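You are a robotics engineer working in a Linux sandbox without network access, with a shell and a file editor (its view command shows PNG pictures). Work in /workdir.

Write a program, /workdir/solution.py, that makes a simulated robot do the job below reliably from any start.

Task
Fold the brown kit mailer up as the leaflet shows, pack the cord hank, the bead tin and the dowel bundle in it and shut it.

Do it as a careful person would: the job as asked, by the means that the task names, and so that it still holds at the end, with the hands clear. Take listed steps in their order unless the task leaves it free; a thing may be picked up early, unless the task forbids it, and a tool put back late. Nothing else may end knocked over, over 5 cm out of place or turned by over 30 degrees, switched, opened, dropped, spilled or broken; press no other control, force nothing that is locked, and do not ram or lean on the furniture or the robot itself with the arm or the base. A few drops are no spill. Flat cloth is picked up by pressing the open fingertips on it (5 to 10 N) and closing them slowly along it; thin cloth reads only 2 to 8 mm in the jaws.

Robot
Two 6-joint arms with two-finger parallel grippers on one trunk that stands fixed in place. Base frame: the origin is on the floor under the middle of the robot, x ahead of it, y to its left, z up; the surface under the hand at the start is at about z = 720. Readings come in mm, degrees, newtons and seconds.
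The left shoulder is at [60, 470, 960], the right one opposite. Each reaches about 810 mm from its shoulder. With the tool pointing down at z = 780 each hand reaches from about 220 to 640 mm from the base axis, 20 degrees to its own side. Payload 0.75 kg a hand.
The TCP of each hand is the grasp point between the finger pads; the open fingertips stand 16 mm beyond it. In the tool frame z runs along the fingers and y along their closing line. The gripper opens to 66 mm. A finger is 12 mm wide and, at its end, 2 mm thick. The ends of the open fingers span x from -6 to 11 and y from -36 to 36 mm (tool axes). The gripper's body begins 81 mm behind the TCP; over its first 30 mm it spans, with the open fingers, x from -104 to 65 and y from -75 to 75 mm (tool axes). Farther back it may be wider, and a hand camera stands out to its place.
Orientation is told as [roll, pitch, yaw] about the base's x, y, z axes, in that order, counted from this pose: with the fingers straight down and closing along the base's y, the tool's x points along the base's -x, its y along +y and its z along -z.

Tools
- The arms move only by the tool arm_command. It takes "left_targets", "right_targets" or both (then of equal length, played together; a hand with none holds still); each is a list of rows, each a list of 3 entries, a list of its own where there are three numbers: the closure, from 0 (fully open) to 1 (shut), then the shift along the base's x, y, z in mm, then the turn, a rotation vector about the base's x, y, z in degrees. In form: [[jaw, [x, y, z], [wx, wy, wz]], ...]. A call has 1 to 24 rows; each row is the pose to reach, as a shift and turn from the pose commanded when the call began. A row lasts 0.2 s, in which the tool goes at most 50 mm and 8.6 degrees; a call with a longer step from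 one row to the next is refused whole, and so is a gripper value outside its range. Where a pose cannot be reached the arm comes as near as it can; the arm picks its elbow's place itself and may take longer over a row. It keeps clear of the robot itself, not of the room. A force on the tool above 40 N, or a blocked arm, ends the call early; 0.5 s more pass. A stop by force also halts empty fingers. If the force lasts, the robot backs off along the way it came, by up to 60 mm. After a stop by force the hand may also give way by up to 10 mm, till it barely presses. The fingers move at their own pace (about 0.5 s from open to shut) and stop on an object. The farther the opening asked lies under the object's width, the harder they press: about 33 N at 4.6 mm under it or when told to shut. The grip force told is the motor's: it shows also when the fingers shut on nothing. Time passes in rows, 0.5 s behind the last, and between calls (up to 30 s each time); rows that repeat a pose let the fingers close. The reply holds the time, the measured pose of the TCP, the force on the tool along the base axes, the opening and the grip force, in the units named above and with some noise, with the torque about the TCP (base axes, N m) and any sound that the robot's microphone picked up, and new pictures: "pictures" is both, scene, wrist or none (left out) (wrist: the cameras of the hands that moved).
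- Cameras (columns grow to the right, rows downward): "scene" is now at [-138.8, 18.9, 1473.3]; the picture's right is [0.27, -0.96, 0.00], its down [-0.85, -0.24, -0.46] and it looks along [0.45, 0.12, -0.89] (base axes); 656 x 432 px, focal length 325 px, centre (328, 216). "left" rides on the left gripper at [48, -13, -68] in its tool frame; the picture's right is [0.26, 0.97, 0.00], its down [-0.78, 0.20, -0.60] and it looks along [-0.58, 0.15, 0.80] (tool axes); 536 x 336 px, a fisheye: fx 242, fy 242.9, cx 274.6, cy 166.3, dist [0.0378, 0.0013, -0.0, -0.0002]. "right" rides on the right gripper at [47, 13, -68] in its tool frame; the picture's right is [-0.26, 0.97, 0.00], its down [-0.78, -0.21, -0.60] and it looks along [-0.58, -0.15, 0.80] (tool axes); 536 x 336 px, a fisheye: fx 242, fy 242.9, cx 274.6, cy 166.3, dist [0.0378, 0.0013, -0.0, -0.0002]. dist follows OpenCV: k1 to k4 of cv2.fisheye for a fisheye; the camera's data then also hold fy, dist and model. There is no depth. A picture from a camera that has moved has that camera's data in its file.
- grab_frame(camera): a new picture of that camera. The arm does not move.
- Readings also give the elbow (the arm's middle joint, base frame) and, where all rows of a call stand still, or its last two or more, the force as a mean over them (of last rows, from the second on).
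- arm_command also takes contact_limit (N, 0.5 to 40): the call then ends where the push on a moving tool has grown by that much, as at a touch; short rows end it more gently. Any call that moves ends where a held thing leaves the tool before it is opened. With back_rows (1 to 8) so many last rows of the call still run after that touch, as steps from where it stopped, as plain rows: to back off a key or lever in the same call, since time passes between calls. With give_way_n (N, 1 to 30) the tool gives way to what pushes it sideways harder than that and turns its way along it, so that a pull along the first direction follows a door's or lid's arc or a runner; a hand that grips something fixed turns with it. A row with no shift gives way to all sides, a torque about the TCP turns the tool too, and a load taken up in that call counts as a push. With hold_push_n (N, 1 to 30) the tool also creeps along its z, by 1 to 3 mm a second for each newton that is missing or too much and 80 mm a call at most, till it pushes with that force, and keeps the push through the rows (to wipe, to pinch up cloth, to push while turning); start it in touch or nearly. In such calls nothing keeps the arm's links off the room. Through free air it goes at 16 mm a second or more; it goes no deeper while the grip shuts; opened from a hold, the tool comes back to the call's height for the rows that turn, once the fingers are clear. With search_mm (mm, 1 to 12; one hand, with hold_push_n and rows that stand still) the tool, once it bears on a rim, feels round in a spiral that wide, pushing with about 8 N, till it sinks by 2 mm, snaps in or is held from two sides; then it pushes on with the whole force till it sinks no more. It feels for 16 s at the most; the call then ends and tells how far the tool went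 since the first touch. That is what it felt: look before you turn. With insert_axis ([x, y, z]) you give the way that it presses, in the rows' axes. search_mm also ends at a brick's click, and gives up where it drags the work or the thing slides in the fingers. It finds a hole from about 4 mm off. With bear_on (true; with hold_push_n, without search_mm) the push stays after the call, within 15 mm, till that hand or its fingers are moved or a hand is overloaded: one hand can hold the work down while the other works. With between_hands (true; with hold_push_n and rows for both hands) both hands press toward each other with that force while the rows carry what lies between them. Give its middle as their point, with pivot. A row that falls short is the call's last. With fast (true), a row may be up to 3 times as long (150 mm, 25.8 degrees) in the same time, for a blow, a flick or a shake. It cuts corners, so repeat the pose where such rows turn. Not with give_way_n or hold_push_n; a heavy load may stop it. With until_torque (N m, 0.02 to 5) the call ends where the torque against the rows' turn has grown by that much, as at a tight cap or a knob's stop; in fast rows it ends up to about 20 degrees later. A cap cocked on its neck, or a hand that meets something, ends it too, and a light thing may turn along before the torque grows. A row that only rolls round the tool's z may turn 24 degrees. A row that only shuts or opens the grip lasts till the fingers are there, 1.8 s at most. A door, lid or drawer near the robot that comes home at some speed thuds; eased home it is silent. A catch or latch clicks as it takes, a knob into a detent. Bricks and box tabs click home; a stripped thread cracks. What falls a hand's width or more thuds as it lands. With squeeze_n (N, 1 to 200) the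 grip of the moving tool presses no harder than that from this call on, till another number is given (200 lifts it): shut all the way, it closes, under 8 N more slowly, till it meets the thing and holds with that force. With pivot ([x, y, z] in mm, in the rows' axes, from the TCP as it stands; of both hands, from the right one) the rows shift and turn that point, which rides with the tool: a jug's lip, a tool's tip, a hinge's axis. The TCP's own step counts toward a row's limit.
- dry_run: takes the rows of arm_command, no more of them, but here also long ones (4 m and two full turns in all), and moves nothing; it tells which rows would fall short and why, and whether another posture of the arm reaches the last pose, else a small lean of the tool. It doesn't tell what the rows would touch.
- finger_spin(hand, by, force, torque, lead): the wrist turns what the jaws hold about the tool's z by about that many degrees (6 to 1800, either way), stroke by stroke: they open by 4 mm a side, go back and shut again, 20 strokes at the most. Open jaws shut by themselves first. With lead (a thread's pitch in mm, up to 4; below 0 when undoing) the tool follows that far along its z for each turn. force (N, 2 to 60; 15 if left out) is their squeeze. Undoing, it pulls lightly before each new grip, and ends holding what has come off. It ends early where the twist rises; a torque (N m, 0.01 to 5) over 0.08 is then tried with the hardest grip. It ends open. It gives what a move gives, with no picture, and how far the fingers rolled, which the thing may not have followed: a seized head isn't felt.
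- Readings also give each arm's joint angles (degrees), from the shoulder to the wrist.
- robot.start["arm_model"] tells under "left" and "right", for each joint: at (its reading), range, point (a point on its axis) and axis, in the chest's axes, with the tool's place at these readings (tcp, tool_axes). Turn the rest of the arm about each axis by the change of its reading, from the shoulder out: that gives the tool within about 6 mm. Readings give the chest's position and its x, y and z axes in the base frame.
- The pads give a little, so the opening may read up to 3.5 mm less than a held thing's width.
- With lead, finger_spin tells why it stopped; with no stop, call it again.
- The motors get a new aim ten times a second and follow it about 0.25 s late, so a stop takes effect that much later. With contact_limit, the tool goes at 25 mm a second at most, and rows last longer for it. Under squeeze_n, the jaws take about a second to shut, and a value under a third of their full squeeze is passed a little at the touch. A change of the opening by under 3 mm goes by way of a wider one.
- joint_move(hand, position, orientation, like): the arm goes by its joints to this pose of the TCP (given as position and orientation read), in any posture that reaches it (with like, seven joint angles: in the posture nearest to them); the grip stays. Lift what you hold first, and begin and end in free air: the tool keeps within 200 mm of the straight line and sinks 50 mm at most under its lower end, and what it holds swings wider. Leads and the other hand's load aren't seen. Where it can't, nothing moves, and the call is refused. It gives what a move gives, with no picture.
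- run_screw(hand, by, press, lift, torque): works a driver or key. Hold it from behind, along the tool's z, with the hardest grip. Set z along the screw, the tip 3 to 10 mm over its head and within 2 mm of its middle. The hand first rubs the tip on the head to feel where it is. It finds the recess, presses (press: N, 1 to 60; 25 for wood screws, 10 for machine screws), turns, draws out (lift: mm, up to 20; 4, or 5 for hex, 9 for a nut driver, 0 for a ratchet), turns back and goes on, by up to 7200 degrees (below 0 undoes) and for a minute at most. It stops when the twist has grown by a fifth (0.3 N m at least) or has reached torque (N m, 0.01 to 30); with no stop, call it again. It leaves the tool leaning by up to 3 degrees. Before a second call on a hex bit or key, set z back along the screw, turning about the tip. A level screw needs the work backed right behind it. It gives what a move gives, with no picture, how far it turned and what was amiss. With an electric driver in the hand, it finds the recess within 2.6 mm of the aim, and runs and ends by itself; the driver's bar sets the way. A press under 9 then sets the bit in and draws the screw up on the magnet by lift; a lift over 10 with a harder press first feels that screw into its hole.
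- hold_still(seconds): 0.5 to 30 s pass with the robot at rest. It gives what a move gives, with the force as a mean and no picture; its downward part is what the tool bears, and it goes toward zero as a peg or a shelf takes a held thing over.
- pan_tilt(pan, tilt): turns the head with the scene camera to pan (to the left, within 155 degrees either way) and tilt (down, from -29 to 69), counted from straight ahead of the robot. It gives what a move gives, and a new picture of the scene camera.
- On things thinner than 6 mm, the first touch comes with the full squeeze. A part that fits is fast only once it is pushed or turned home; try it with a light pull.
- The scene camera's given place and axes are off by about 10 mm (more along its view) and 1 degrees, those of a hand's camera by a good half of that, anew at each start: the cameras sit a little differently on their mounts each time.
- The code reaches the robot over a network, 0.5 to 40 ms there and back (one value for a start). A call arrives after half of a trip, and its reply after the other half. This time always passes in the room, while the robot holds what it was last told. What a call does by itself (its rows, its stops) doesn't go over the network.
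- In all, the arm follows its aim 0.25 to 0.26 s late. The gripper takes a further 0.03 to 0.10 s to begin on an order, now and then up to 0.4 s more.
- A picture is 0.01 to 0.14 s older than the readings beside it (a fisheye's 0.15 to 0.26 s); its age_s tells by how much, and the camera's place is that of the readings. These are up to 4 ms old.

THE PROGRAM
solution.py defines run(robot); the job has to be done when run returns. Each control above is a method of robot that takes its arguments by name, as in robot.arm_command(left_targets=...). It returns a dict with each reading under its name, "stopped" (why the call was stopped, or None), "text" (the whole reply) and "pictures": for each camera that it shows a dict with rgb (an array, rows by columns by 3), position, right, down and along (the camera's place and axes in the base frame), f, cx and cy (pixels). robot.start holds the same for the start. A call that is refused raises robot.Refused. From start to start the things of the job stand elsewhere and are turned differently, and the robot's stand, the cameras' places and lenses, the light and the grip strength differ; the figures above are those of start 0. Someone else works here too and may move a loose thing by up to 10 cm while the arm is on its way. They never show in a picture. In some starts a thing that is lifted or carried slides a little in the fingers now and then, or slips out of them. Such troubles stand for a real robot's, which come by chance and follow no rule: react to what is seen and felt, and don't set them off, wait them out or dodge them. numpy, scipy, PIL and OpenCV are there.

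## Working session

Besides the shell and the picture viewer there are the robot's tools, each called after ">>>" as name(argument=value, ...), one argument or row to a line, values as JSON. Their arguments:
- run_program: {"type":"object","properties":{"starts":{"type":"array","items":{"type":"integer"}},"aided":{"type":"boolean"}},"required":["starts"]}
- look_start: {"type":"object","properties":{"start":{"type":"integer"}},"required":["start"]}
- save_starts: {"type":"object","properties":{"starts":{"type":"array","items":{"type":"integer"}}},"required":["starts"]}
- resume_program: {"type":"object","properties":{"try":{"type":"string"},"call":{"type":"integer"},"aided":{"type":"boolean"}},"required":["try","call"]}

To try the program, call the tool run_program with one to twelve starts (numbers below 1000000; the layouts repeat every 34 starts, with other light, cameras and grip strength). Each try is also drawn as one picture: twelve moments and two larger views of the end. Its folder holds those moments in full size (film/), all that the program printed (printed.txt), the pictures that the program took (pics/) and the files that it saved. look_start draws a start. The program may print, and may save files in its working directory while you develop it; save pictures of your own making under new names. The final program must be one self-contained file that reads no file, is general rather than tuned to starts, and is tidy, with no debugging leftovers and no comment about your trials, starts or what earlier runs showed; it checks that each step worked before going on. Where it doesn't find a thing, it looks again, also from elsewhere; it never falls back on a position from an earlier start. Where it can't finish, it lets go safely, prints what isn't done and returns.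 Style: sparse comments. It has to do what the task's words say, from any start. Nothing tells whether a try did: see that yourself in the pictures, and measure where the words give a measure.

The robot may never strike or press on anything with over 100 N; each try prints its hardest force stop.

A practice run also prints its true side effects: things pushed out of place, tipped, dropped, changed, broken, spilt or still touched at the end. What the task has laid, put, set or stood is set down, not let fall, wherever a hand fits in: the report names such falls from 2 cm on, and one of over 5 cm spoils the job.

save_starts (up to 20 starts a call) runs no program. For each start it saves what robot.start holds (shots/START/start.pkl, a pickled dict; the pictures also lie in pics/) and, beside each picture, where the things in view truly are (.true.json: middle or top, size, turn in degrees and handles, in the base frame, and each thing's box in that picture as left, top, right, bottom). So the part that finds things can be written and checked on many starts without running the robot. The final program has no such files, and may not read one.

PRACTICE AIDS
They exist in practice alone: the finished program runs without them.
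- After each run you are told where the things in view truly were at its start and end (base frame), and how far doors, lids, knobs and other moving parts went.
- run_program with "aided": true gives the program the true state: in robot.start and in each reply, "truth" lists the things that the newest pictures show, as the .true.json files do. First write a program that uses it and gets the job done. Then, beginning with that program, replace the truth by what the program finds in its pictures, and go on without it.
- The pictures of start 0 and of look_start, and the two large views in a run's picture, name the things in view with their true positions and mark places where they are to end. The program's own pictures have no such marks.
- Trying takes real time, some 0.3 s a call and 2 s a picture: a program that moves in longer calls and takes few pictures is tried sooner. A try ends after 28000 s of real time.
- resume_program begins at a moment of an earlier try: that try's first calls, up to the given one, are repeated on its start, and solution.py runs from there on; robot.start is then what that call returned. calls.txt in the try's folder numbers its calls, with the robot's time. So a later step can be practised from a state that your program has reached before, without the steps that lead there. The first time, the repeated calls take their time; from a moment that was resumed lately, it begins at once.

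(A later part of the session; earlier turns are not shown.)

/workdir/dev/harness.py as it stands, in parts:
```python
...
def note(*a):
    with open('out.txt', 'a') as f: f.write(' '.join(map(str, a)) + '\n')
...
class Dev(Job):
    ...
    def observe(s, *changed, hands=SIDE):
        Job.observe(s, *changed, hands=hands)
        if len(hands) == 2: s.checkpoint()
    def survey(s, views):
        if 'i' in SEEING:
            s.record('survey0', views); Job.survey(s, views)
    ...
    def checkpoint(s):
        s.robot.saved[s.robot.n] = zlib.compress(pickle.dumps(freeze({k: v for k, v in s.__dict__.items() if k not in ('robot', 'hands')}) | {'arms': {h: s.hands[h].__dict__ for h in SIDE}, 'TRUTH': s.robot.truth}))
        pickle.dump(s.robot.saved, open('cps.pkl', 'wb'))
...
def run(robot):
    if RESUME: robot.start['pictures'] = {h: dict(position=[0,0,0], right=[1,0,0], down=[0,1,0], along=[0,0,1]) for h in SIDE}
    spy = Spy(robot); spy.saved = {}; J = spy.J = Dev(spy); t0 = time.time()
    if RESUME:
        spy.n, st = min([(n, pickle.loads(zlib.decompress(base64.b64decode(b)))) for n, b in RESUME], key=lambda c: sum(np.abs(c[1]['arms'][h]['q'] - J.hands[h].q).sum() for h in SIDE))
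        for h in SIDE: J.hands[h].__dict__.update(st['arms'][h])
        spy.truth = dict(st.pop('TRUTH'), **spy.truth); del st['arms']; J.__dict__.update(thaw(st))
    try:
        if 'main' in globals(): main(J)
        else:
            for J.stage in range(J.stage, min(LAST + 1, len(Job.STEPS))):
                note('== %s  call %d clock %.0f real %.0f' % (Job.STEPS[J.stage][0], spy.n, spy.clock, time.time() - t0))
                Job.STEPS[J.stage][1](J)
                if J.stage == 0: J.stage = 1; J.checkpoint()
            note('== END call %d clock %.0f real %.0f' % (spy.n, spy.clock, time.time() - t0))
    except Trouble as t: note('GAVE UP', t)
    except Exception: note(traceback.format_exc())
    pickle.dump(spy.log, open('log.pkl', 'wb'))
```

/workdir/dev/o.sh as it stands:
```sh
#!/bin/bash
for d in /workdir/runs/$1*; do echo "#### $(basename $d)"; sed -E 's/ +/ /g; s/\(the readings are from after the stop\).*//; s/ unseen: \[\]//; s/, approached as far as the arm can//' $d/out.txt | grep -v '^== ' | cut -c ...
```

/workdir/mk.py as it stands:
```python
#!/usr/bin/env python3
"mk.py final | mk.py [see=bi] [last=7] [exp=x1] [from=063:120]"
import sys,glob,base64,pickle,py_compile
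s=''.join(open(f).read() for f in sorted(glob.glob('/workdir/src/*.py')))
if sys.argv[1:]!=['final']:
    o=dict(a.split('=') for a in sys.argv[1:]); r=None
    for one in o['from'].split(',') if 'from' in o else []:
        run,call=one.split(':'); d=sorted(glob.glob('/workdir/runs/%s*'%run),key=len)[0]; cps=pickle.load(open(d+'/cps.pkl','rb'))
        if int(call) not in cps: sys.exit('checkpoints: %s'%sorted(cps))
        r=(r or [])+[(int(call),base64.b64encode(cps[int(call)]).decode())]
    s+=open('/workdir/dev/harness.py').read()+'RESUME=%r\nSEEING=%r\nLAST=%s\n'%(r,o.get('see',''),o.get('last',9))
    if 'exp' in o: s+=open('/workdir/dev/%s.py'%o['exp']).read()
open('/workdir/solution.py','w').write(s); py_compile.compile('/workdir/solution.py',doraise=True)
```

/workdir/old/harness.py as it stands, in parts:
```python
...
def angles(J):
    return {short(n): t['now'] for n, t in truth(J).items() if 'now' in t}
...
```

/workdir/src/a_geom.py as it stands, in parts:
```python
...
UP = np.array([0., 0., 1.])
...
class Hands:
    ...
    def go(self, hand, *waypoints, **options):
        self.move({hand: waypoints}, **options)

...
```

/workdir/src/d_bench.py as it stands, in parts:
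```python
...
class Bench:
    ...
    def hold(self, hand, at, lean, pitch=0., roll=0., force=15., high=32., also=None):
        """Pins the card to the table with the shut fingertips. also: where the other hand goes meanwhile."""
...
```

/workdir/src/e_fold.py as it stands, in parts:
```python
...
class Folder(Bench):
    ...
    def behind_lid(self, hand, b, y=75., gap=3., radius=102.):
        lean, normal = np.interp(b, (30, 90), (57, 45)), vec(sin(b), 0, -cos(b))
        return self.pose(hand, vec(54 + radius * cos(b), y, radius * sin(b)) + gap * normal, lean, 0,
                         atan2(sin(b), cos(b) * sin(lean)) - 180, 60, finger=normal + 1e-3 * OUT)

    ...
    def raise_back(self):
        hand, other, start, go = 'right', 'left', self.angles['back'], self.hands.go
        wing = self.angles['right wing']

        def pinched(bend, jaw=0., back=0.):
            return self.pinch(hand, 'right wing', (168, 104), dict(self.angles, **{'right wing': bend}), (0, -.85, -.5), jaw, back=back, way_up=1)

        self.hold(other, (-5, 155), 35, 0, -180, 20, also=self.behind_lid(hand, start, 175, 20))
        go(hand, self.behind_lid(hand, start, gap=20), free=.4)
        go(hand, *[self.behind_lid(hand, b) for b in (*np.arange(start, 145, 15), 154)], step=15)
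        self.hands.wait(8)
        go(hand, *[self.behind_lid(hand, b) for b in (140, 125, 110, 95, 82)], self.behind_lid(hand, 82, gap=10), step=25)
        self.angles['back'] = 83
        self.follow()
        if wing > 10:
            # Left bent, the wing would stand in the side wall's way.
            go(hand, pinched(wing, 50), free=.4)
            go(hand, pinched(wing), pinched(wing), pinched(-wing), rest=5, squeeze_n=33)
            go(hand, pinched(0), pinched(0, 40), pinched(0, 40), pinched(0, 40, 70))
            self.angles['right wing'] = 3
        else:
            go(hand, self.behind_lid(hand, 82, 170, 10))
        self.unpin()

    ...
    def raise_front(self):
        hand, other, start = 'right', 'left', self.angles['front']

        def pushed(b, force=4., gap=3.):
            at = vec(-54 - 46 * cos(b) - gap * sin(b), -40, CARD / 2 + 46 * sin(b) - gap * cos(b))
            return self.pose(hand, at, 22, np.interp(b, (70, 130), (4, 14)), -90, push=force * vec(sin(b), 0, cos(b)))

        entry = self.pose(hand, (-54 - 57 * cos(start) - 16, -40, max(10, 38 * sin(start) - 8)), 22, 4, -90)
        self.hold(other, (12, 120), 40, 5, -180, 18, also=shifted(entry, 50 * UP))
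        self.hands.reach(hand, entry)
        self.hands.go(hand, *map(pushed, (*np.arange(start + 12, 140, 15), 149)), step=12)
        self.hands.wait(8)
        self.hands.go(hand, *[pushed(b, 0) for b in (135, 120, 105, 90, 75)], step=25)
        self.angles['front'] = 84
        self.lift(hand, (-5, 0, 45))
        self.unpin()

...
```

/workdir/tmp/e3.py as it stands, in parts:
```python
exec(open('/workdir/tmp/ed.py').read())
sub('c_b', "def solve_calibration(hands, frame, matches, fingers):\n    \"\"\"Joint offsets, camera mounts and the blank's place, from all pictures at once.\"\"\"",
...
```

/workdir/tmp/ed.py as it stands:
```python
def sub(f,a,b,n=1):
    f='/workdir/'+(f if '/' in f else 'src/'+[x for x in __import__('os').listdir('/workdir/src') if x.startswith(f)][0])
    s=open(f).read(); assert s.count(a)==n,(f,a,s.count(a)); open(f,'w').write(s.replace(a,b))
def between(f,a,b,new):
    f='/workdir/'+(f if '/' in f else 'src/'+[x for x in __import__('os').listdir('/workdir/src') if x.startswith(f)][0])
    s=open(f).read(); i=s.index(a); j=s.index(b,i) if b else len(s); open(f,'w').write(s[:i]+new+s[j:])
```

>>> resume_program(
  try="068_start30",
  call=208,
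  aided=true,
)

```text
start 30: the program ran to its end; ended at 854 s after 205 calls; force stops 0; side effects: none; picture: runs/069_start30/film.png
truly, at the start (base frame, mm): brown kit mailer middle [300.0, 156.0, 721.0], turned -123.0 degrees; cord hank middle [501.0, 425.0, 730.0], turned 30.0 degrees; brown kit mailer inside top [303.0, 154.0, 723.0], turned -123.0 degrees; bead tin middle [509.0, 316.0, 730.0], turned -41.0 degrees; dowel bundle middle [479.0, -193.0, 728.0], turned 166.0 degrees; yellow cord peg middle [327.0, 467.0, 730.0], turned -90.0 degrees; green cord peg middle [492.0, 518.0, 730.0], turned -90.0 degrees; green swag cord middle [422.0, 560.0, 725.0]; brown kit mailer left inner wall middle [402.0, 313.0, 721.0], turned to 0.0 degrees (shut 90.0, open 0.0); brown kit mailer left wall top middle [384.0, 286.0, 721.0], turned to 0.0 degrees (shut 90.0, open 0.0); yellow cord peg middle [327.0, 603.0, 730.0], turned -90.0 degrees; brown kit mailer left front ear middle [294.0, 296.0, 721.0], turned to -0.0 degrees (shut 90.0, open 0.0); yellow swag cord middle [239.0, 535.0, 724.0]; brown kit mailer left outer wall middle [367.0, 259.0, 721.0], turned to -0.0 degrees (shut 90.0, open 0.0); green cord peg middle [492.0, 602.0, 730.0], turned -90.0 degrees; brown kit mailer right back ear middle [307.0, 17.0, 721.0], turned to 0.0 degrees (shut 90.0, open 0.0)
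truly, at the end (base frame, mm): brown kit mailer middle [432.0, 58.0, 721.0], turned -99.0 degrees; cord hank middle [501.0, 425.0, 730.0], turned 30.0 degrees; brown kit mailer inside top [436.0, 57.0, 723.0], turned -99.0 degrees; bead tin middle [509.0, 316.0, 730.0], turned -41.0 degrees; dowel bundle middle [519.0, -201.0, 728.0], turned 88.0 degrees; brown kit mailer right wall top middle [411.0, -69.0, 771.0], turned to 42.5 degrees (shut 90.0, open 0.0); brown kit mailer right inner wall middle [415.0, -43.0, 784.0], turned to 64.1 degrees (shut 90.0, open 0.0); brown kit mailer right lid wing middle [487.0, -56.0, 831.0], turned to -1.9 degrees (shut 90.0, open 0.0); brown kit mailer left front ear middle [410.0, 168.0, 751.0], turned to 50.3 degrees (shut 90.0, open 0.0); brown kit mailer right front ear middle [382.0, -28.0, 752.0], turned to 81.9 degrees (shut 90.0, open 0.0); brown kit mailer right outer wall middle [414.0, -52.0, 744.0], turned to 51.8 degrees (shut 90.0, open 0.0); brown kit mailer front wall middle [375.0, 67.0, 750.0], turned to 82.0 degrees (shut 90.0, open 0.0); brown kit mailer right back ear middle [451.0, -39.0, 753.0], turned to 84.1 degrees (shut 90.0, open 0.0); brown kit mailer left lid wing middle [520.0, 148.0, 831.0], turned to 0.2 degrees (shut 90.0, open 0.0); brown kit mailer left back ear middle [482.0, 145.0, 753.0], turned to 79.9 degrees (shut 90.0, open 0.0); brown kit mailer left outer wall middle [452.0, 179.0, 722.0], turned to 0.8 degrees (shut 90.0, open 0.0)
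truly, parts that move: brown kit mailer left inner wall turns from 90 (shut) to 0 (open) degrees: 0 at the start, 0 to 1.1 on the way, 0.1 at the end; brown kit mailer left wall top turns from 90 (shut) to 0 (open) degrees: 0 at the start, -0.8 to 1.3 on the way, 0.1 at the end; brown kit mailer left front ear turns from 90 (shut) to 0 (open) degrees: -0 at the start, -22.9 to 151.1 on the way, 50.3 at the end; brown kit mailer left outer wall turns from 90 (shut) to 0 (open) degrees: -0 at the start, -0.2 to 0.9 on the way, 0.8 at the end; brown kit mailer right back ear turns from 90 (shut) to 0 (open) degrees: 0 at the start, -16.2 to 148.5 on the way, 84.1 at the end; brown kit mailer left back ear turns from 90 (shut) to 0 (open) degrees: 0 at the start, -16.2 to 142.9 on the way, 79.9 at the end; brown kit mailer front wall turns from 90 (shut) to 0 (open) degrees: 0 at the start, 0 to 146.4 on the way, 82 at the end; brown kit mailer back wall turns from 90 (shut) to 0 (open) degrees: -0 at the start, -0 to 84.3 on the way, 80.6 at the end
```

>>> resume_program(
  try="068_start23",
  call=128,
  aided=true,
)

```text
start 23: the program ran to its end; ended at 738 s after 231 calls; force stops 3, the hardest at 40 N; side effects: none; picture: runs/070_start23/film.png
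truly, at the start (base frame, mm): brown kit mailer middle [282.0, 138.0, 721.0], turned -102.0 degrees; cord hank middle [528.0, 389.0, 730.0], turned 69.0 degrees; brown kit mailer inside top [286.0, 138.0, 723.0], turned -102.0 degrees; bead tin middle [433.0, 296.0, 730.0], turned -180.0 degrees; dowel bundle middle [438.0, -190.0, 728.0], turned 140.0 degrees; brown kit mailer right back ear middle [338.0, 11.0, 721.0], turned to 0.0 degrees (shut 90.0, open 0.0); brown kit mailer right lid wing middle [422.0, 4.0, 721.0], turned to 0.0 degrees (shut 90.0, open 0.0); brown kit mailer right outer wall middle [256.0, 19.0, 721.0], turned to -0.0 degrees (shut 90.0, open 0.0); brown kit mailer right wall top middle [250.0, -13.0, 721.0], turned to 0.0 degrees (shut 90.0, open 0.0); brown kit mailer right inner wall middle [243.0, -44.0, 721.0], turned to 0.0 degrees (shut 90.0, open 0.0); brown kit mailer back wall middle [363.0, 121.0, 721.0], turned to -0.0 degrees (shut 90.0, open 0.0); yellow cord peg middle [327.0, 467.0, 730.0], turned -90.0 degrees; brown kit mailer lid middle [443.0, 105.0, 721.0], turned to -0.0 degrees (shut 90.0, open 0.0); brown kit mailer right front ear middle [178.0, 44.0, 721.0], turned to -0.0 degrees (shut 90.0, open 0.0); brown kit mailer left inner wall middle [320.0, 321.0, 721.0], turned to 0.0 degrees (shut 90.0, open 0.0); brown kit mailer tuck flap middle [519.0, 89.0, 721.0], turned to -0.0 degrees (shut 90.0, open 0.0)
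truly, at the end (base frame, mm): brown kit mailer middle [416.0, 55.0, 721.0], turned -92.0 degrees; cord hank middle [528.0, 389.0, 730.0], turned 69.0 degrees; brown kit mailer inside top [420.0, 54.0, 723.0], turned -92.0 degrees; bead tin middle [435.0, 308.0, 730.0], turned 177.0 degrees; dowel bundle middle [438.0, -236.0, 728.0], turned 179.0 degrees; brown kit mailer right inner wall middle [413.0, -48.0, 786.0], turned to 63.7 degrees (shut 90.0, open 0.0); brown kit mailer right wall top middle [412.0, -74.0, 771.0], turned to 39.3 degrees (shut 90.0, open 0.0); brown kit mailer left front ear middle [385.0, 148.0, 752.0], turned to 83.2 degrees (shut 90.0, open 0.0); brown kit mailer right front ear middle [379.0, -37.0, 752.0], turned to 83.6 degrees (shut 90.0, open 0.0); brown kit mailer left lid wing middle [498.0, 155.0, 830.0], turned to 0.2 degrees (shut 90.0, open 0.0); brown kit mailer right lid wing middle [492.0, -51.0, 829.0], turned to -3.0 degrees (shut 90.0, open 0.0); brown kit mailer right outer wall middle [412.0, -56.0, 745.0], turned to 52.7 degrees (shut 90.0, open 0.0); brown kit mailer left back ear middle [458.0, 148.0, 754.0], turned to 77.7 degrees (shut 90.0, open 0.0); brown kit mailer right back ear middle [452.0, -42.0, 754.0], turned to 76.8 degrees (shut 90.0, open 0.0); brown kit mailer left wall top middle [421.0, 209.0, 722.0], turned to 0.1 degrees (shut 90.0, open 0.0); brown kit mailer left outer wall middle [420.0, 177.0, 722.0], turned to 0.1 degrees (shut 90.0, open 0.0)
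truly, parts that move: brown kit mailer right back ear turns from 90 (shut) to 0 (open) degrees: 0 at the start, -14.6 to 136.4 on the way, 76.8 at the end; brown kit mailer right lid wing turns from 90 (shut) to 0 (open) degrees: 0 at the start, -23 to 53.1 on the way, -3 at the end; brown kit mailer right outer wall turns from 90 (shut) to 0 (open) degrees: -0 at the start, -0 to 93.6 on the way, 52.7 at the end; brown kit mailer right wall top turns from 90 (shut) to 0 (open) degrees: 0 at the start, -0.3 to 71.1 on the way, 39.3 at the end; brown kit mailer right inner wall turns from 90 (shut) to 0 (open) degrees: 0 at the start, 0 to 108.7 on the way, 63.7 at the end; brown kit mailer back wall turns from 90 (shut) to 0 (open) degrees: -0 at the start, -0 to 88 on the way, 75.1 at the end; brown kit mailer lid turns from 90 (shut) to 0 (open) degrees: -0 at the start, -0.1 to 8.6 on the way, 4.2 at the end; brown kit mailer right front ear turns from 90 (shut) to 0 (open) degrees: -0 at the start, -18 to 147.2 on the way, 83.6 at the end
```

```bash
cd /workdir; dev/o.sh 069; dev/o.sh 070
```

```text
#### 069_start30
225 true [431. 54. -4.8] rO=50 rT=39 rI=60
234 true [404. 19. 3.2] F=85
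251 true [422. 38. -3.8] rO=51 rT=40 rI=62
PRINT roll the right wall: a place is out of the left hand's reach
269 true [417. 13. -0.8] lFE=50 rO=52 rT=40 rI=64
286 true [424. 28. -5.8] rO=52 rT=40 rI=64
295 true [400. 22. 2.2] F=86
312 true [415. 42. -3.8] rO=52 rT=40 rI=64
PRINT roll the right wall: a place is out of the left hand's reach
325 true [417. 51. -3.8] rO=52 rT=40 rI=64
335 true [404. 23. 3.2] F=86
352 true [408. 41. 2.2] B=81 rO=52 rT=40 rI=64
369 true [424. 61. -4.8] rO=52 rT=40 rI=64
378 true [402. 24. 3.2] F=85
396 true [404. 42. 3.2] rO=52 rT=40 rI=64
413 true [431. 60. -8.8] rO=52 rT=42 rI=64
GAVE UP could not roll the right wall
#### 070_start23
149 true [402.9 22. 1.7] F=81 B=79 rFE=84 rBE=77
171 true [402.9 23. 1.7] F=81 B=79 lFE=84 lBE=78
189 true [402.9 24. 1.7] rO=0 rT=1 rI=14
205 true [402.9 24. 1.7] rO=51 rT=37 rI=17
224 true [419.9 46. -5.3] rO=52 rT=39 rI=60
PRINT roll the right wall: a place is out of the left hand's reach
237 true [422.9 56. -5.3] rO=53 rT=39 rI=60
246 true [398.9 22. 2.7] F=85
263 true [416.9 47. -4.3] rO=53 rT=39 rI=64
 !! 270 ['roll_over:1070', 'roll_side:1085', 'roll:1413'] ['stopped in row 2 (left hand): the force on the tool passed its limit at 40 N 
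PRINT roll the right wall: stopped in row 2 (left hand): the force on the tool passed its limit at 40 N 
275 true [420.9 73. -5.3] rO=53 rT=38 rI=63
285 true [399.9 23. 3.7] F=85
 !! 292 ['roll_over:1070', 'roll_side:1085', 'roll:1413'] ['stopped in row 4 (left hand): the force on the tool passed its limit at 40 N 
PRINT roll the right wall: stopped in row 4 (left hand): the force on the tool passed its limit at 40 N 
297 true [399.9 55. 1.7] rO=53 rT=38 rI=63
307 true [400.9 22. 3.7]
 !! 314 ['roll_over:1070', 'roll_side:1085', 'roll:1413'] ['stopped in row 1 (left hand): the force on the tool passed its limit at 40 N 
PRINT roll the right wall: stopped in row 1 (left hand): the force on the tool passed its limit at 40 N 
319 true [401.9 51. 1.7] rO=53 rT=37 rI=63
329 true [400.9 25. 3.7]
346 true [412.9 49. -1.3] rO=53 rT=39 rI=64
PRINT roll the right wall: a place is out of the left hand's reach
359 true [416.9 58. -1.3] rO=53 rT=39 rI=64
GAVE UP could not roll the right wall
```

```bash
cd /workdir; python3 dev/lg.py 069 208 240 'rO|rT|rI|B|F'
```

```text
209 travel:692 L(-36 98 133.5)e(-36 60 43)f(-6 6 1)g0 R(2 -162 76.2)e(2 2 1)f(-3 -2 4)g60 box 410 31 721 5/0 rI=31 rO=48 rT=39
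210 travel:692 L(-0 38 89.1)e(-0 0 -1)f(-5 8 2)g0 R(2 -162 76.1)e(2 2 1)f(-3 -1 4)g60 box 410 31 721 5/0 B=77 F=78 rI=31 rO=48 rT=39
211 hold:699 L(-2 36 8.3)e(-2 -2 -2)f(-5 6 5)g0 box 410 31 721 5/0 B=77 F=78 rI=31 rO=48 rT=39
212 hold:700 L(-1 36 4.6)e(-1 -2 2)f(4 -6 25)g0 box 410 30 721 5/0 B=77 F=78 rI=31 rO=48 rT=39
213 roll_over:1067 R(1 -125 52.0)e(1 -1 1)f(-7 -4 6)g60 box 410 30 721 5/0 B=77 F=78 rI=35 rO=51 rT=46
214 roll_over:1068 R(-4 -77 72.7)e(-4 2 -0)f(-9 -8 6)g60 box 410 30 721 5/0 B=77 F=78 rI=31 rO=91 rT=38
215 roll_over:1070 R(-2 -89 51.1)e(-2 0 -2)f(2 -0 13)g23 box 410 31 721 5/0 B=77 F=78 rI=50 rO=89 rT=68
216 unpin:734 L(-1 39 50.6)e(-1 2 -2)f(1 -2 -7)g0 box 410 31 721 5/0 B=78 F=78 rI=50 rO=89 rT=68
217 roll_over:1074 L(-3 -50 91.2)e(2 1 1)f(0 -1 3)g0 box 410 31 721 5/0 B=78 F=78 rI=50 rO=89 rT=69
218 roll_over:1075 L(-4 -82 25.2)e(1 1 3)f(-12 22 14)g0 box 413 23 722 7/0 B=78 F=78 rI=102 rO=89 rT=60
219 roll_over:1078 R(3 -97 49.5)e(3 -7 -3)f(2 -2 19)g24 box 413 23 722 7/0 B=79 F=79 rI=106 rO=89 rT=58
220 roll_over:1078 R(3 -97 49.0)e(3 -7 -4)f(6 -0 23)g24 box 413 23 722 7/0 B=79 F=79 rI=106 rO=89 rT=58
221 roll_over:1078 R(3 -97 47.8)e(3 -8 -5)f(5 -1 26)g25 box 413 23 725 7/2 B=79 F=79 rI=106 rO=89 rT=59
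222 roll_over:1080 L(-4 -38 99.3)e(1 -3 0)f(7 -9 -6)g0 box 413 23 726 7/3 B=80 F=80 rI=81 rO=88 rT=69
223 roll_over:1081 R(2 -124 92.5)e(2 1 1)f(9 4 -8)g40 box 432 52 721 -5/0 B=79 F=80 rI=60 rO=50 rT=39
224 travel:692 L(-75 143 175.8)e(-0 -0 -1)f(6 -7 -4)g66 R(-74 -145 176.0)e(1 -2 -1)f(9 5 -3)g66 box 432 52 721 -5/0 F=80 rI=60 rO=50 rT=39
225 look_down:757 box 432 52 721 -5/0 F=80 rI=60 rO=50 rT=39
226 travel:692 L(-72 10 100.2)e(-0 0 0)f(-7 6 2)g30 box 432 52 721 -5/0 B=79 F=80 rI=60 rO=50 rT=39
227 grip_front:1099 L(-68 -10 72.8)e(-2 -0 1)f(-6 5 3)g30 box 432 52 721 -5/0 B=79 F=80 rI=60 rO=50 rT=39
228 grip_front:1100 L(-62 -24 39.7)e(-1 1 1)f(-7 6 4)g30 box 432 52 721 -5/0 B=79 F=80 rI=60 rO=50 rT=39
229 grip_front:1101 L(-59 -26 39.6)e(2 -1 1)f(-7 6 5)g2 box 431 52 721 -3/0 B=78 F=86 rI=60 rO=50 rT=39
230 carry:847 L(-79 -68 40.3)e(5 -2 1)f(-3 4 4)g2 box 405 19 722 3/0 B=78 F=85 rI=60 rO=49 rT=39
231 leave_front:1113 L(-56 -29 40.2)e(5 -4 1)f(-2 3 3)g26 box 405 17 721 3/0 B=78 F=85 rI=60 rO=49 rT=39
232 leave_front:1114 L(-64 2 94.4)e(1 -3 -2)f(7 -9 -5)g26 box 405 17 721 3/0 B=78 F=85 rI=60 rT=39
233 travel:692 L(-72 142 176.0)e(3 -1 -1)f(6 -6 -4)g66 R(-74 -143 176.5)e(1 0 -0)f(6 5 -4)g66 box 405 17 721 3/0 rI=60 rO=49 rT=39
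234 look_down:757 box 405 17 721 3/0 rI=60 rO=49 rT=39
235 travel:692 L(-30 102 131.9)e(-30 64 42)f(-6 7 2)g0 R(-1 -164 74.5)e(-1 0 -1)f(-7 -2 5)g60 box 405 17 721 3/0 rI=60 rO=49 rT=39
236 travel:692 L(3 38 89.4)e(3 -0 -1)f(-6 7 3)g0 R(-0 -164 74.9)e(-0 0 -1)f(-5 -2 4)g60 box 405 17 721 3/0 B=78 F=85 rI=60 rO=49 rT=39
237 hold:699 L(1 37 10.9)e(1 -1 1)f(-4 5 4)g0 box 405 17 721 3/0 B=78 F=85 rI=60 rO=49 rT=39
238 hold:700 L(1 36 4.7)e(1 -2 2)f(-0 -0 25)g0 box 405 16 721 3/0 B=78 F=85 rI=60 rO=49 rT=39
239 roll_over:1067 R(-2 -124 51.8)e(-2 1 0)f(-7 -3 4)g60 box 405 16 721 3/0 B=78 F=85 rI=60 rO=49 rT=39
240 roll_over:1068 R(-2 -78 74.2)e(-2 2 1)f(-10 -8 7)g60 box 405 16 721 3/0 B=78 F=84 rI=60 rO=90 rT=38
```

```bash
cd /workdir; python3 dev/lg.py 070 128 224 'rO|rT|rI|B|F|rFE|rBE|lFE|lBE' | awk '{ $2=substr($2,1,9); print }' | grep -v 'travel\|look_down\|hold:' | sed -E 's/ box [^ ]+ [^ ]+ [^ ]+ [^ ]+//; s/f\([^)]*\)//g' | cut -c1-150
```

```text
133 turn_ears R(82 -129 15.6)e(4 -6 1)g0 B=81 F=85 lBE=-1 lFE=-2 rBE=2 rI=1 rT=1
134 turn_ears R(79 -124 16.1)e(1 -0 1)g0 B=81 F=85 lBE=-1 lFE=-2 rBE=7 rI=1 rT=1
135 turn_ears R(12 -99 21.3)e(-5 6 -1)g0 B=88 F=85 lBE=-1 lFE=-2 rBE=83 rFE=-3 rI=1 rT=1
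136 turn_ears R(21 -63 10.6)e(-4 3 -3)g0 B=86 F=85 lBE=-1 lFE=-2 rBE=135 rFE=-3 rI=1 rT=1
137 turn_ears L(-1 36 3.6)e(-1 -2 1)g0 R(22 -63 10.1)e(-3 3 -3)g0 B=86 F=85 lBE=-1 lFE=-2 rBE=136 rFE=-3 rI=1 rT=1
138 turn_ears R(13 -166 43.3)e(-2 4 -2)g0 B=79 F=85 lBE=-1 lFE=-2 rBE=77 rFE=-3 rI=1 rT=1
139 turn_ears R(-82 -119 14.2)e(-4 4 -1)g0 B=79 F=85 lBE=-1 lFE=-2 rFE=-3 rI=1 rT=1
140 turn_ears R(-79 -122 13.9)e(0 0 -1)g0 B=79 F=85 lBE=-1 lFE=-2 rBE=77 rFE=-3 rI=1 rT=1
141 turn_ears R(-18 -103 22.8)e(-1 2 1)g0 B=79 F=84 lBE=-1 lFE=-2 rBE=77 rFE=77 rI=1 rT=1
142 turn_ears R(-29 -64 9.8)e(-5 2 -3)g0 B=79 F=81 lBE=-1 lFE=-2 rBE=77 rFE=147 rI=1 rT=1
143 turn_ears L(-1 36 3.6)e(-1 -2 1)g0 R(-29 -63 9.7)e(-4 3 -3)g0 B=79 F=81 lBE=-1 lFE=-2 rBE=77 rFE=147 rI=1 rT=1
144 turn_ears R(-14 -169 45.0)e(1 1 0)g0 B=79 F=81 lBE=-1 lFE=-2 rBE=77 rFE=84 rI=1 rT=1
145 unpin:734 L(2 48 87.5)e(2 -0 -1)g0 B=79 F=81 lBE=-1 lFE=-2 rBE=77 rFE=84 rI=1 rT=1
154 turn_ears L(84 132 14.4)e(6 8 -1)g0 B=78 F=81 lBE=-1 rBE=77 rFE=84 rT=1
155 turn_ears L(84 131 13.8)e(6 8 -1)g0 B=78 F=81 rBE=77 rFE=84 rT=1
156 turn_ears L(83 132 14.1)e(5 8 -1)g0 B=78 F=81 rBE=77 rFE=84 rT=1
157 turn_ears L(8 96 21.9)e(-10 -9 -0)g0 B=86 F=81 lBE=88 lFE=-2 rBE=77 rFE=84
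158 turn_ears L(17 60 12.5)e(-7 -6 -1)g0 B=85 F=81 lBE=138 lFE=-2 rBE=77 rFE=84 rT=1
159 turn_ears L(18 59 12.4)e(-7 -7 -1)g0 R(-1 -38 2.6)e(-1 0 -0)g0 B=85 F=81 lBE=139 lFE=-2 rBE=77 rFE=84 rT=1
160 turn_ears L(10 162 45.3)e(-5 -8 0)g0 B=79 F=81 lBE=78 lFE=-2 rBE=77 rFE=84
161 turn_ears L(-85 116 15.8)e(-7 -7 1)g0 B=79 F=81 lFE=-2 rBE=77 rFE=84 rT=1
162 turn_ears L(-81 119 14.8)e(-3 -4 -0)g0 B=79 F=81 lBE=78 lFE=-2 rBE=77 rFE=84 rT=1
163 turn_ears L(-81 121 14.7)e(-2 -3 -0)g0 B=79 F=81 lBE=78 lFE=-2 rBE=77 rFE=84 rT=1
164 turn_ears L(-19 103 22.8)e(-2 -2 1)g0 B=79 F=88 lBE=78 lFE=79 rBE=77 rFE=84 rT=1
165 turn_ears L(-30 64 11.0)e(-6 -2 -2)g0 B=79 F=81 lBE=78 lFE=148 rBE=77 rFE=84 rT=1
166 turn_ears L(-30 63 11.0)e(-5 -2 -2)g0 R(-1 -38 2.6)e(-1 0 -0)g0 B=79 F=81 lBE=78 lFE=148 rBE=77 rFE=84 rT=1
167 turn_ears L(-14 169 45.9)e(1 -1 1)g0 B=79 F=81 lBE=78 lFE=84 rBE=77 rFE=84 rT=1
168 unpin:734 R(0 -46 87.6)e(0 2 -0)g0 B=79 F=81 lBE=78 lFE=84 rBE=77 rFE=84
176 pry:867 R(2 -194 13.6)e(2 1 2)g56 B=79 F=81 lBE=78 lFE=84 rBE=77 rFE=84 rI=1 rT=1
177 pry:867 R(-2 -196 9.2)e(-2 -1 -3)g56 B=79 F=81 lBE=78 lFE=84 rBE=77 rFE=84 rI=1 rT=1
178 pry:867 R(-1 -196 10.5)e(-1 -1 -1)g56 B=79 F=81 lBE=78 lFE=84 rBE=77 rFE=84 rI=1 rT=1
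179 pry:868 R(-1 -196 2.0)e(-1 -1 -1)g56 B=79 F=81 lBE=78 lFE=84 rBE=77 rFE=84 rI=1 rT=1
180 pry:873 R(-2 -186 2.1)e(-2 -1 -0)g57 B=79 F=81 lBE=78 lFE=84 rBE=77 rFE=84 rI=1 rT=1
181 pry:873 R(-1 -186 2.2)e(1 -0 -0)g57 B=79 F=81 lBE=78 lFE=84 rBE=77 rFE=84 rI=1 rT=1
182 pry:880 R(-0 -181 23.2)e(1 2 3)g57 B=79 F=81 lBE=78 lFE=84 rBE=77 rFE=84 rI=12 rT=12
183 pry:880 R(-3 -165 42.6)e(-1 8 3)g56 B=79 F=81 lBE=78 lFE=84 rBE=77 rFE=84 rI=36 rO=1 rT=15
184 pry:880 R(-3 -154 50.1)e(-1 -2 -5)g56 B=79 F=81 lBE=78 lFE=84 rBE=77 rFE=84 rI=36 rO=10 rT=16
185 pry:887 R(-1 -166 64.8)e(1 -0 2)g56 B=79 F=81 lBE=78 lFE=84 rBE=77 rFE=84 rI=14 rT=1
186 unpin:734 L(-0 49 86.0)e(-0 1 -2)g0 F=81 lBE=78 lFE=84 rBE=77 rFE=84 rI=14 rT=1
194 crease_si R(2 -205 34.6)e(2 1 4)g59 B=79 F=81 lBE=78 lFE=84 rBE=77 rI=14 rT=1
195 crease_si R(3 -205 34.5)e(3 1 4)g59 B=79 F=81 lBE=78 lFE=84 rBE=77 rI=14 rT=1
196 crease_si R(3 -204 34.5)e(3 1 4)g58 B=79 F=81 lBE=78 lFE=84 rBE=77 rI=14 rT=1
197 crease_si R(10 -185 34.2)e(10 -7 4)g58 B=79 F=81 lBE=78 lFE=84 rBE=77 rFE=84 rI=14 rO=1 rT=2
198 crease_si R(-5 -105 117.9)e(-5 1 -5)g60 B=77 F=81 lBE=78 lFE=84 rBE=80 rFE=84 rI=25 rO=62 rT=10
199 crease_si R(-1 -33 82.3)e(-1 3 7)g58 B=78 F=80 lBE=78 lFE=84 rBE=105 rFE=110 rI=30 rO=93 rT=67
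200 crease_si L(-1 37 3.6)e(-1 -1 1)g0 R(-1 -32 82.0)e(-1 3 7)g58 B=78 F=80 lBE=78 lFE=84 rBE=108 rFE=114 rI=26 rO=94 rT=70
201 crease_si R(-4 -150 89.6)e(-4 -2 -7)g60 B=78 F=80 lBE=78 lFE=84 rBE=77 rFE=84 rI=17 rO=51 rT=37
202 unpin:734 L(1 47 87.9)e(1 -1 -0)g0 F=80 lBE=78 lFE=84 rBE=77 rFE=84 rI=17 rO=51 rT=37
210 roll_over R(-2 -125 49.0)e(-2 -1 -2)g61 B=77 F=80 lBE=78 lFE=84 rBE=79 rFE=84 rI=21 rO=58 rT=53
211 roll_over R(-1 -124 48.7)e(-1 -0 -3)g60 B=77 F=80 lBE=78 lFE=84 rBE=79 rFE=84 rI=21 rO=58 rT=52
212 roll_over R(0 -124 52.0)e(0 1 1)g60 B=76 F=80 lBE=78 lFE=84 rBE=80 rFE=84 rI=20 rO=62 rT=46
213 roll_over R(-2 -79 72.5)e(-2 1 -0)g60 B=76 F=80 lBE=78 lFE=84 rBE=97 rFE=101 rI=17 rO=92 rT=36
214 roll_over R(-1 -90 51.6)e(-1 -0 -2)g22 B=77 F=80 lBE=78 lFE=84 rBE=101 rFE=97 rI=26 rO=91 rT=70
215 unpin:734 L(-1 38 50.8)e(-1 0 -2)g0 B=77 F=80 lBE=78 lFE=84 rBE=102 rFE=97 rI=26 rO=91 rT=71
216 roll_over L(-4 -51 90.4)e(1 -0 -0)g0 B=77 F=80 lFE=84 rBE=102 rFE=97 rI=26 rO=91 rT=71
217 roll_over L(-1 -79 25.9)e(4 4 4)g0 B=77 F=80 lBE=78 lFE=84 rBE=89 rFE=89 rI=104 rO=89 rT=56
218 roll_over R(4 -99 48.1)e(4 -10 -4)g23 B=78 F=80 lBE=78 lFE=84 rBE=89 rFE=89 rI=107 rO=89 rT=54
219 roll_over R(4 -101 46.8)e(4 -11 -6)g23 B=78 F=80 lBE=78 lFE=84 rBE=89 rFE=89 rI=107 rO=89 rT=55
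220 roll_over R(4 -101 46.7)e(4 -12 -6)g23 B=78 F=80 lBE=78 lFE=84 rBE=89 rFE=89 rI=106 rO=89 rT=57
221 roll_over L(-4 -36 98.7)e(1 -1 -0)g0 B=79 F=80 lFE=84 rBE=89 rFE=89 rI=84 rO=88 rT=66
222 roll_over R(1 -125 90.4)e(1 -0 -2)g39 B=78 F=80 lFE=84 rBE=78 rFE=84 rI=60 rO=52 rT=39
```

```bash
cd /workdir; dev/o.sh 068 150 | head -90; python3 dev/lg.py 068_start30 60 130 'B|F|Lid' | grep 'raise_' | cut -c1-190
```

```text
#### 068_start0
calibrated [276.8 46.9 -1.2] shift [ 9.8 -1.1 -0.2]
 14 place cord hank [372.8 243.9 142.8]
 30 true [302.8 22.9 -0.2]
 54 true [303.8 22.9 0.8] B=34 Lid=8 rW=15
 62 true [399.8 21.9 -0.2]
 77 true [398.8 21.9 -0.2] B=83 Lid=6 rW=-2 unseen: ['B']
 99 true [400.8 23.9 0.8] F=48 Lid=4 rFE=22
115 true [401.8 23.9 1.8] F=85 lFE=-2 rFE=-3
137 true [401.8 24.9 1.8] F=76 B=78 rFE=87 rBE=82
158 true [401.8 24.9 1.8] F=76 B=77 lFE=84 lBE=83
174 true [401.8 24.9 1.8] rO=0 rT=1 rI=18
194 true [401.8 24.9 1.8] F=68 B=63 rBE=87 rO=61 rT=6 rI=19
215 true [402.8 24.9 1.8] rO=61 rT=9 rI=22
234 true [401.8 24.9 1.8] rO=61 rT=32 rI=22
255 true [398.8 33.9 -1.2] rO=61 rT=32 rI=34
276 true [398.8 33.9 -1.2] rO=61 rT=21 rI=69
297 true [398.8 33.9 -1.2] rO=61 rT=14 rI=72
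318 true [398.8 33.9 -1.2] rO=61 rT=13 rI=73
339 true [398.8 33.9 -1.2] rO=61 rT=13 rI=73
360 true [398.8 34.9 -0.2] rO=61 rT=12 rI=74
GAVE UP could not roll the right wall
#### 068_start11
calibrated [284.9 123. -8.2] shift [ 2.9 0. -0.2]
 14 place dowel bundle [ 410.9 -199. 102.8]
 32 true [312.9 24. 1.8]
 59 true [315.9 21. 1.8] B=34 Lid=8 rW=14
 !! 63 ['drag:813', 'slide_to:1334', 'raise_walls:1380'] ['stopped in row 3 (left hand): the force on the tool passed its limit at 40 N 
PRINT slide the mailer into place: stopped in row 3 (left hand): the force on the tool passed its limit at 40 N 
 67 true [319.9 20. 1.8]
 !! 71 ['drag:813', 'slide_to:1334', 'raise_walls:1380'] ['stopped in row 4 (left hand): the force on the tool passed its limit at 40 N 
PRINT slide the mailer into place: stopped in row 4 (left hand): the force on the tool passed its limit at 40 N 
 75 true [326.9 17. 1.8]
 !! 79 ['drag:813', 'slide_to:1334', 'raise_walls:1380'] ['stopped in row 4 (left hand): the force on the tool passed its limit at 40 N 
PRINT slide the mailer into place: stopped in row 4 (left hand): the force on the tool passed its limit at 40 N 
 83 true [333.9 14. 0.8]
 !! 87 ['drag:813', 'slide_to:1334', 'raise_walls:1380'] ['stopped in row 3 (left hand): the force on the tool passed its limit at 40 N 
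PRINT slide the mailer into place: stopped in row 3 (left hand): the force on the tool passed its limit at 40 N 
 91 true [341.9 10. 0.8]
GAVE UP could not slide the mailer into place
#### 068_start15
calibrated [ 265.9 -135.1 -18. ] shift [ 2.9 -5.1 -0. ]
 14 place cord hank [ 406.9 166.9 -134. ]
 26 place bead tin [482.9 16.9 38. ]
 43 true [304.9 -32.1 1. ]
 68 true [306.9 -33.1 2. ] B=34 Lid=8 rW=17
 75 true [395.9 -21.1 1. ]
 90 true [395.9 -20.1 1. ] B=83 Lid=8 rW=-2 unseen: ['B']
111 true [397.9 -19.1 2. ] F=48 B=81 Lid=4 rFE=21
126 true [401.9 -17.1 4. ] F=86 lFE=-9 rFE=-3
148 true [400.9 -17.1 4. ] F=79 B=74 rFE=85 rBE=84
 !! 160 ['reach:260', 'turn_ears:995', 'turn_in:1392'] ["left hand out of reach: row 5 (row 5: the arm would meet the robot's body; short by 19.0 mm a
PRINT turn in the left ears: an arm fell short
165 true [401.9 -17.1 4. ] F=79 B=75 lFE=-9 lBE=78
179 true [401.9 -17.1 4. ] F=77 B=75 lFE=85 lBE=78
196 true [402.9 -17.1 4. ] rO=0 rT=2 rI=20
214 true [402.9 -17.1 4. ] rO=50 rT=36 rI=21
236 true [399.9 -17.1 2. ] B=78 rO=53 rT=36 rI=67
257 true [396.9 -17.1 1. ] F=80 B=80 rO=53 rT=36 rI=71
 !! 264 ['roll_over:1056', 'roll_side:1074', 'roll:1402'] ['stopped in row 14 (right hand): the held thing left the tool; the commanded pose is now th
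279 true [396.9 -19.1 -1. ] rO=53 rT=36 rI=72
 !! 287 ['roll_over:1056', 'roll_side:1074', 'roll:1402'] ['stopped in row 14 (right hand): the held thing left the tool; the commanded pose is now th
 !! 288 ['roll_over:1056', 'roll_side:1074', 'roll:1402'] ['stopped in row 1 (right hand): the held thing left the tool; the commanded pose is now the
303 true [393.9 -20.1 -3. ] rO=53 rT=36 rI=73
 !! 310 ['roll_over:1056', 'roll_side:1074', 'roll:1402'] ['stopped in row 14 (right hand): the held thing left the tool; the commanded pose is now th
325 true [392.9 -21.1 -4. ] rO=53 rT=36 rI=73
 !! 332 ['roll_over:1056', 'roll_side:1074', 'roll:1402'] ['stopped in row 14 (right hand): the held thing left the tool; the commanded pose is now th
347 true [390.9 -22.1 -6. ] rO=53 rT=36 rI=73
368 true [387.9 -24.1 -8. ] rO=53 rT=36 rI=73
377 true [397.9 -20.1 -2. ] F=86
398 true [395.9 -21.1 -3. ] rO=53 rT=36 rI=73
GAVE UP could not roll the right wall
#### 068_start23
calibrated [282.9 141. -11.3] shift [0.9 3. 0.7]
 14 place dowel bundle [ 438.9 -187. 140.7]
 32 true [305.9 27. -1.3]
PRINT lift the lid: a flap slid off the right fingertip
 45 true [307.9 25. -0.3] B=-0 Lid=0 rW=6
 69 true [308.9 24. 0.7] B=32 Lid=8 rW=24
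 77 true [400.9 20. -0.3]
 92 true [400.9 21. -0.3] B=83 Lid=7 rW=-3
113 true [400.9 22. 0.7] F=48 Lid=5 rFE=21
128 true [401.9 22. 1.7] F=85 lFE=-2 rFE=-3
150 true [402.9 22. 1.7] F=75 B=79 rFE=87 rBE=81
172 true [402.9 22. 1.7] F=76 B=78 lFE=85 lBE=82
190 true [402.9 22. 1.7] rO=0 rT=1 rI=17
210 true [402.9 22. 1.7] F=73 B=73 rO=55 rT=35 rI=16
231 true [402.9 22. 1.7] rO=56 rT=35 rI=65
253 true [400.9 22. 0.7] rO=56 rT=35 rI=66
274 true [397.9 19. -1.3] F=78 B=78 rO=56 rT=35 rI=67
61 raise_walls:1379 R(175 -128 32.7)e(1 -1 2)f(-8 -5 9)g60 box 310 20 721 -1/0
62 raise_walls:1379 R(180 -101 31.2)e(6 -4 3)f(-7 -6 11)g59 box 310 20 721 -1/0
63 raise_walls:1379 R(53 -77 104.1)e(11 -5 -2)f(9 3 -6)g61 box 310 20 721 -1/0 B=70 Lid=8
64 raise_walls:1379 L(-3 17 6.7)e(2 -3 4)f(-1 3 27)g0 R(52 -77 104.2)e(10 -5 -2)f(9 4 -6)g61 box 310 20 721 -1/0 B=71 Lid=8
65 raise_walls:1379 R(122 -152 67.0)e(-2 0 -2)f(7 4 -8)g60 box 310 20 721 -1/0 B=33
82 raise_back:916 R(128 -59 59.1)e(-4 3 1)f(-11 -6 4)g60 box 401 20 722 0/0 B=30
83 raise_back:917 R(-40 -94 37.6)e(13 -1 8)f(5 2 7)g61 box 400 20 722 0/0
84 raise_back:918 L(-5 157 2.5)e(-0 2 -0)f(3 -4 20)g0 R(-45 -94 34.2)e(8 -2 4)f(3 1 6)g61 box 400 20 722 0/0
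85 raise_back:919 R(49 -73 101.6)e(1 -1 -0)f(-10 -6 3)g60 box 400 20 722 0/0 B=84 Lid=1
86 raise_back:924 R(56 -104 111.6)e(2 -1 -3)f(9 6 -7)g50 box 400 20 722 0/0 Lid=1
87 raise_back:925 R(65 -103 116.1)e(-1 -0 1)f(-11 -5 4)g2 box 401 21 723 0/1 Lid=6
88 raise_back:926 R(63 -165 149.7)e(4 -1 -1)f(9 4 -6)g40 box 401 21 722 1/0
106 raise_walls:1383 R(-88 -133 25.6)e(0 -3 -2)f(-7 -8 10)g56 box 401 21 721 0/0 B=82
107 raise_walls:1383 R(-87 -130 26.2)e(1 0 -1)f(-0 -1 -6)g56 box 401 21 721 0/0 B=82
108 raise_walls:1383 R(-89 -104 16.6)e(-1 2 0)f(-2 -2 0)g2 box 401 21 721 0/0 B=82
109 raise_walls:1383 R(-39 -112 30.6)e(1 -3 -4)f(-13 -6 1)g4 box 404 24 721 2/0 B=82 F=84
110 raise_walls:1383 L(-20 21 3.8)e(2 2 1)f(3 -3 19)g0 R(-38 -112 30.5)e(2 -3 -4)f(-12 -6 -1)g4 box 405 24 722 3/0 B=82 F=84
111 raise_walls:1383 R(-84 -144 56.4)e(-2 1 -1)f(4 4 -8)g30 box 403 23 721 2/0 B=81 F=46
120 raise_front:968 R(-110 42 20.8)e(-1 2 1)f(-1 -1 4)g0 box 403 23 721 2/0 B=81 F=46
121 raise_front:968 R(-109 39 18.6)e(0 -1 -1)f(3 6 -1)g0 box 403 23 721 2/0 B=81 F=46
122 raise_front:969 R(-18 40 31.1)e(-2 -0 3)f(-18 -20 18)g0 box 410 27 721 4/0 B=81 F=140
123 raise_front:970 L(14 125 2.5)e(2 5 -1)f(4 -3 20)g0 R(-15 40 27.7)e(1 -0 0)f(-11 -11 12)g0 box 410 27 721 5/0 B=81 F=146
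124 raise_front:971 R(-67 39 43.3)e(2 -1 -2)f(7 12 -7)g0 box 410 27 721 5/0 B=81 F=86
125 raise_front:973 R(-75 38 84.8)e(-1 -2 -5)f(0 0 -6)g0 box 410 27 721 5/0 B=81 F=86
```

```bash
cd /workdir; python3 - <<'E'
exec(open('/workdir/tmp/ed.py').read())
sub('e',"for b in (*np.arange(start, 145, 15), 154)], step=15)","for b in (*np.arange(start, 155, 15), 164)], step=15)")
sub('e',"for b in (140, 125, 110, 95, 82)], self.behind_lid(hand, 82, gap=10), step=25)\n        self.angles['back'] = 83","for b in (150, 135, 120, 105, 95, 87)], self.behind_lid(hand, 87, gap=10), step=25)\n        self.angles['back'] = 88")
sub('e',"go(hand, self.behind_lid(hand, 82, 170, 10))","go(hand, self.behind_lid(hand, 87, 170, 10))")
sub('e',"self.hold(other, (12, 120), 40, 5, -180, 18,","self.hold(other, (24, 120), 40, 5, -180, 20,")
sub('e',"(*np.arange(start + 12, 140, 15), 149))","(*np.arange(start + 12, 148, 15), 157))")
sub('e',"for b in (135, 120, 105, 90, 75)], step=25)\n        self.angles['front'] = 84","for b in (145, 130, 115, 100, 80)], step=25)\n        self.angles['front'] = 89")
E
grep -a ' true ' runs/068_start30/out.txt runs/068_start7/out.txt | cut -c1-110 | head -30; python3 dev/dry.py 7 30 2>&1 | cut -c1-900
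```

```text
runs/068_start30/out.txt: 34 true [304.   47.   -5.8]  unseen: []
runs/068_start30/out.txt: 42 true [308.   23.   -0.8]  unseen: []
runs/068_start30/out.txt: 69 true [309.   22.   -0.8] B=33 Lid=8 rW=16 unseen: []
runs/068_start30/out.txt: 77 true [400.   22.    0.2]  unseen: []
runs/068_start30/out.txt: 92 true [400.   23.    1.2] B=83 Lid=6 lBE=-3 rBE=-3 rW=-2 unseen: ['B']
runs/068_start30/out.txt:115 true [402.   25.    2.2] F=46 Lid=0 rFE=20 unseen: []
runs/068_start30/out.txt:130 true [409.   30.    5.2] F=86 lFE=-8 rFE=-2 unseen: []
runs/068_start30/out.txt:150 true [409.   30.    5.2] F=79 B=74 rFE=82 rBE=84 unseen: []
runs/068_start30/out.txt:172 true [409.   30.    5.2] F=78 B=77 lFE=86 lBE=81 unseen: []
runs/068_start30/out.txt:189 true [409.   33.    5.2] rO=0 rT=-0 rI=22 unseen: []
runs/068_start30/out.txt:208 true [409.   33.    5.2] rO=48 rT=39 rI=31 unseen: []
runs/068_start30/out.txt:230 true [406.   33.    4.2] F=80 B=80 rO=51 rT=39 rI=70 unseen: []
runs/068_start30/out.txt:253 true [404.   33.    3.2] rO=51 rT=39 rI=72 unseen: []
runs/068_start30/out.txt:275 true [403.   30.    1.2] rO=51 rT=39 rI=72 unseen: []
runs/068_start30/out.txt:296 true [404.   29.    1.2] rO=52 rT=39 rI=72 unseen: []
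runs/068_start30/out.txt:318 true [404.   28.    1.2] rO=52 rT=39 rI=73 unseen: []
runs/068_start30/out.txt:340 true [404.   26.    0.2] rO=52 rT=39 rI=73 unseen: []
runs/068_start30/out.txt:361 true [402.   25.   -0.8] rO=52 rT=39 rI=73 unseen: []
runs/068_start30/out.txt:382 true [402.   24.   -1.8] rO=52 rT=39 rI=73 unseen: []
runs/068_start7/out.txt: 41 true [309.4 -23.9   2.5]  unseen: []
runs/068_start7/out.txt: 65 true [310.4 -23.9   4.5] B=34 Lid=8 rW=13 unseen: []
runs/068_start7/out.txt: 73 true [399.4 -21.9  -0.5]  unseen: []
runs/068_start7/out.txt: 88 true [399.4 -21.9  -0.5] B=83 Lid=6 lBE=-3 rBE=-3 rW=-2 unseen: []
runs/068_start7/out.txt:111 true [398.4 -20.9  -0.5] F=47 rFE=20 unseen: []
runs/068_start7/out.txt:126 true [403.4 -18.9   0.5] F=86 lFE=-7 rFE=-2 unseen: []
runs/068_start7/out.txt:148 true [403.4 -18.9   0.5] F=76 B=78 rFE=84 rBE=81 unseen: []
runs/068_start7/out.txt:170 true [403.4 -18.9   0.5] F=77 B=77 lFE=88 lBE=83 unseen: []
runs/068_start7/out.txt:186 true [404.4 -17.9   1.5] rO=0 rT=2 rI=20 unseen: []
runs/068_start7/out.txt:206 true [403.4 -16.9   1.5] rO=49 rT=38 rI=21 unseen: []
runs/068_start7/out.txt:227 true [401.4 -17.9  -0.5] F=80 B=80 rO=51 rT=38 rI=69 unseen: []
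7 297 calls 684 s cpu 9: park dowe [ 448 -257   89]>[ 450 -290    0]; park cord [456 221 -76]>[460 260   0]; crease_side hands 17; roll_over hands 13; put hands 16
30 288 calls 686 s cpu 7: park dowe [ 479 -193  166]>[ 510 -230   90]; crease_side hands 17; roll_over hands 13; put hands 16
```

```bash
cd /workdir; python3 - <<'E'
exec(open('/workdir/tmp/ed.py').read())
sub('dev/harness.py',"        if len(hands) == 2: s.checkpoint()\n","        if len(hands) == 2: s.checkpoint()\n        if s.robot.n > CALLS: raise SystemExit('call cap')\n")
sub('dev/harness.py',"    except Trouble as t: note('GAVE UP', t)","    except (Trouble, SystemExit) as t: note('GAVE UP', t)")
sub('./mk.py',"""LAST=%s\\n'%(r,o.get('see',''),o.get('last',9))""","""LAST=%s\\nCALLS=%s\\n'%(r,o.get('see',''),o.get('last',9),o.get('calls',700))""")
E
./mk.py last=4 calls=300
```

```text
(no output)
```

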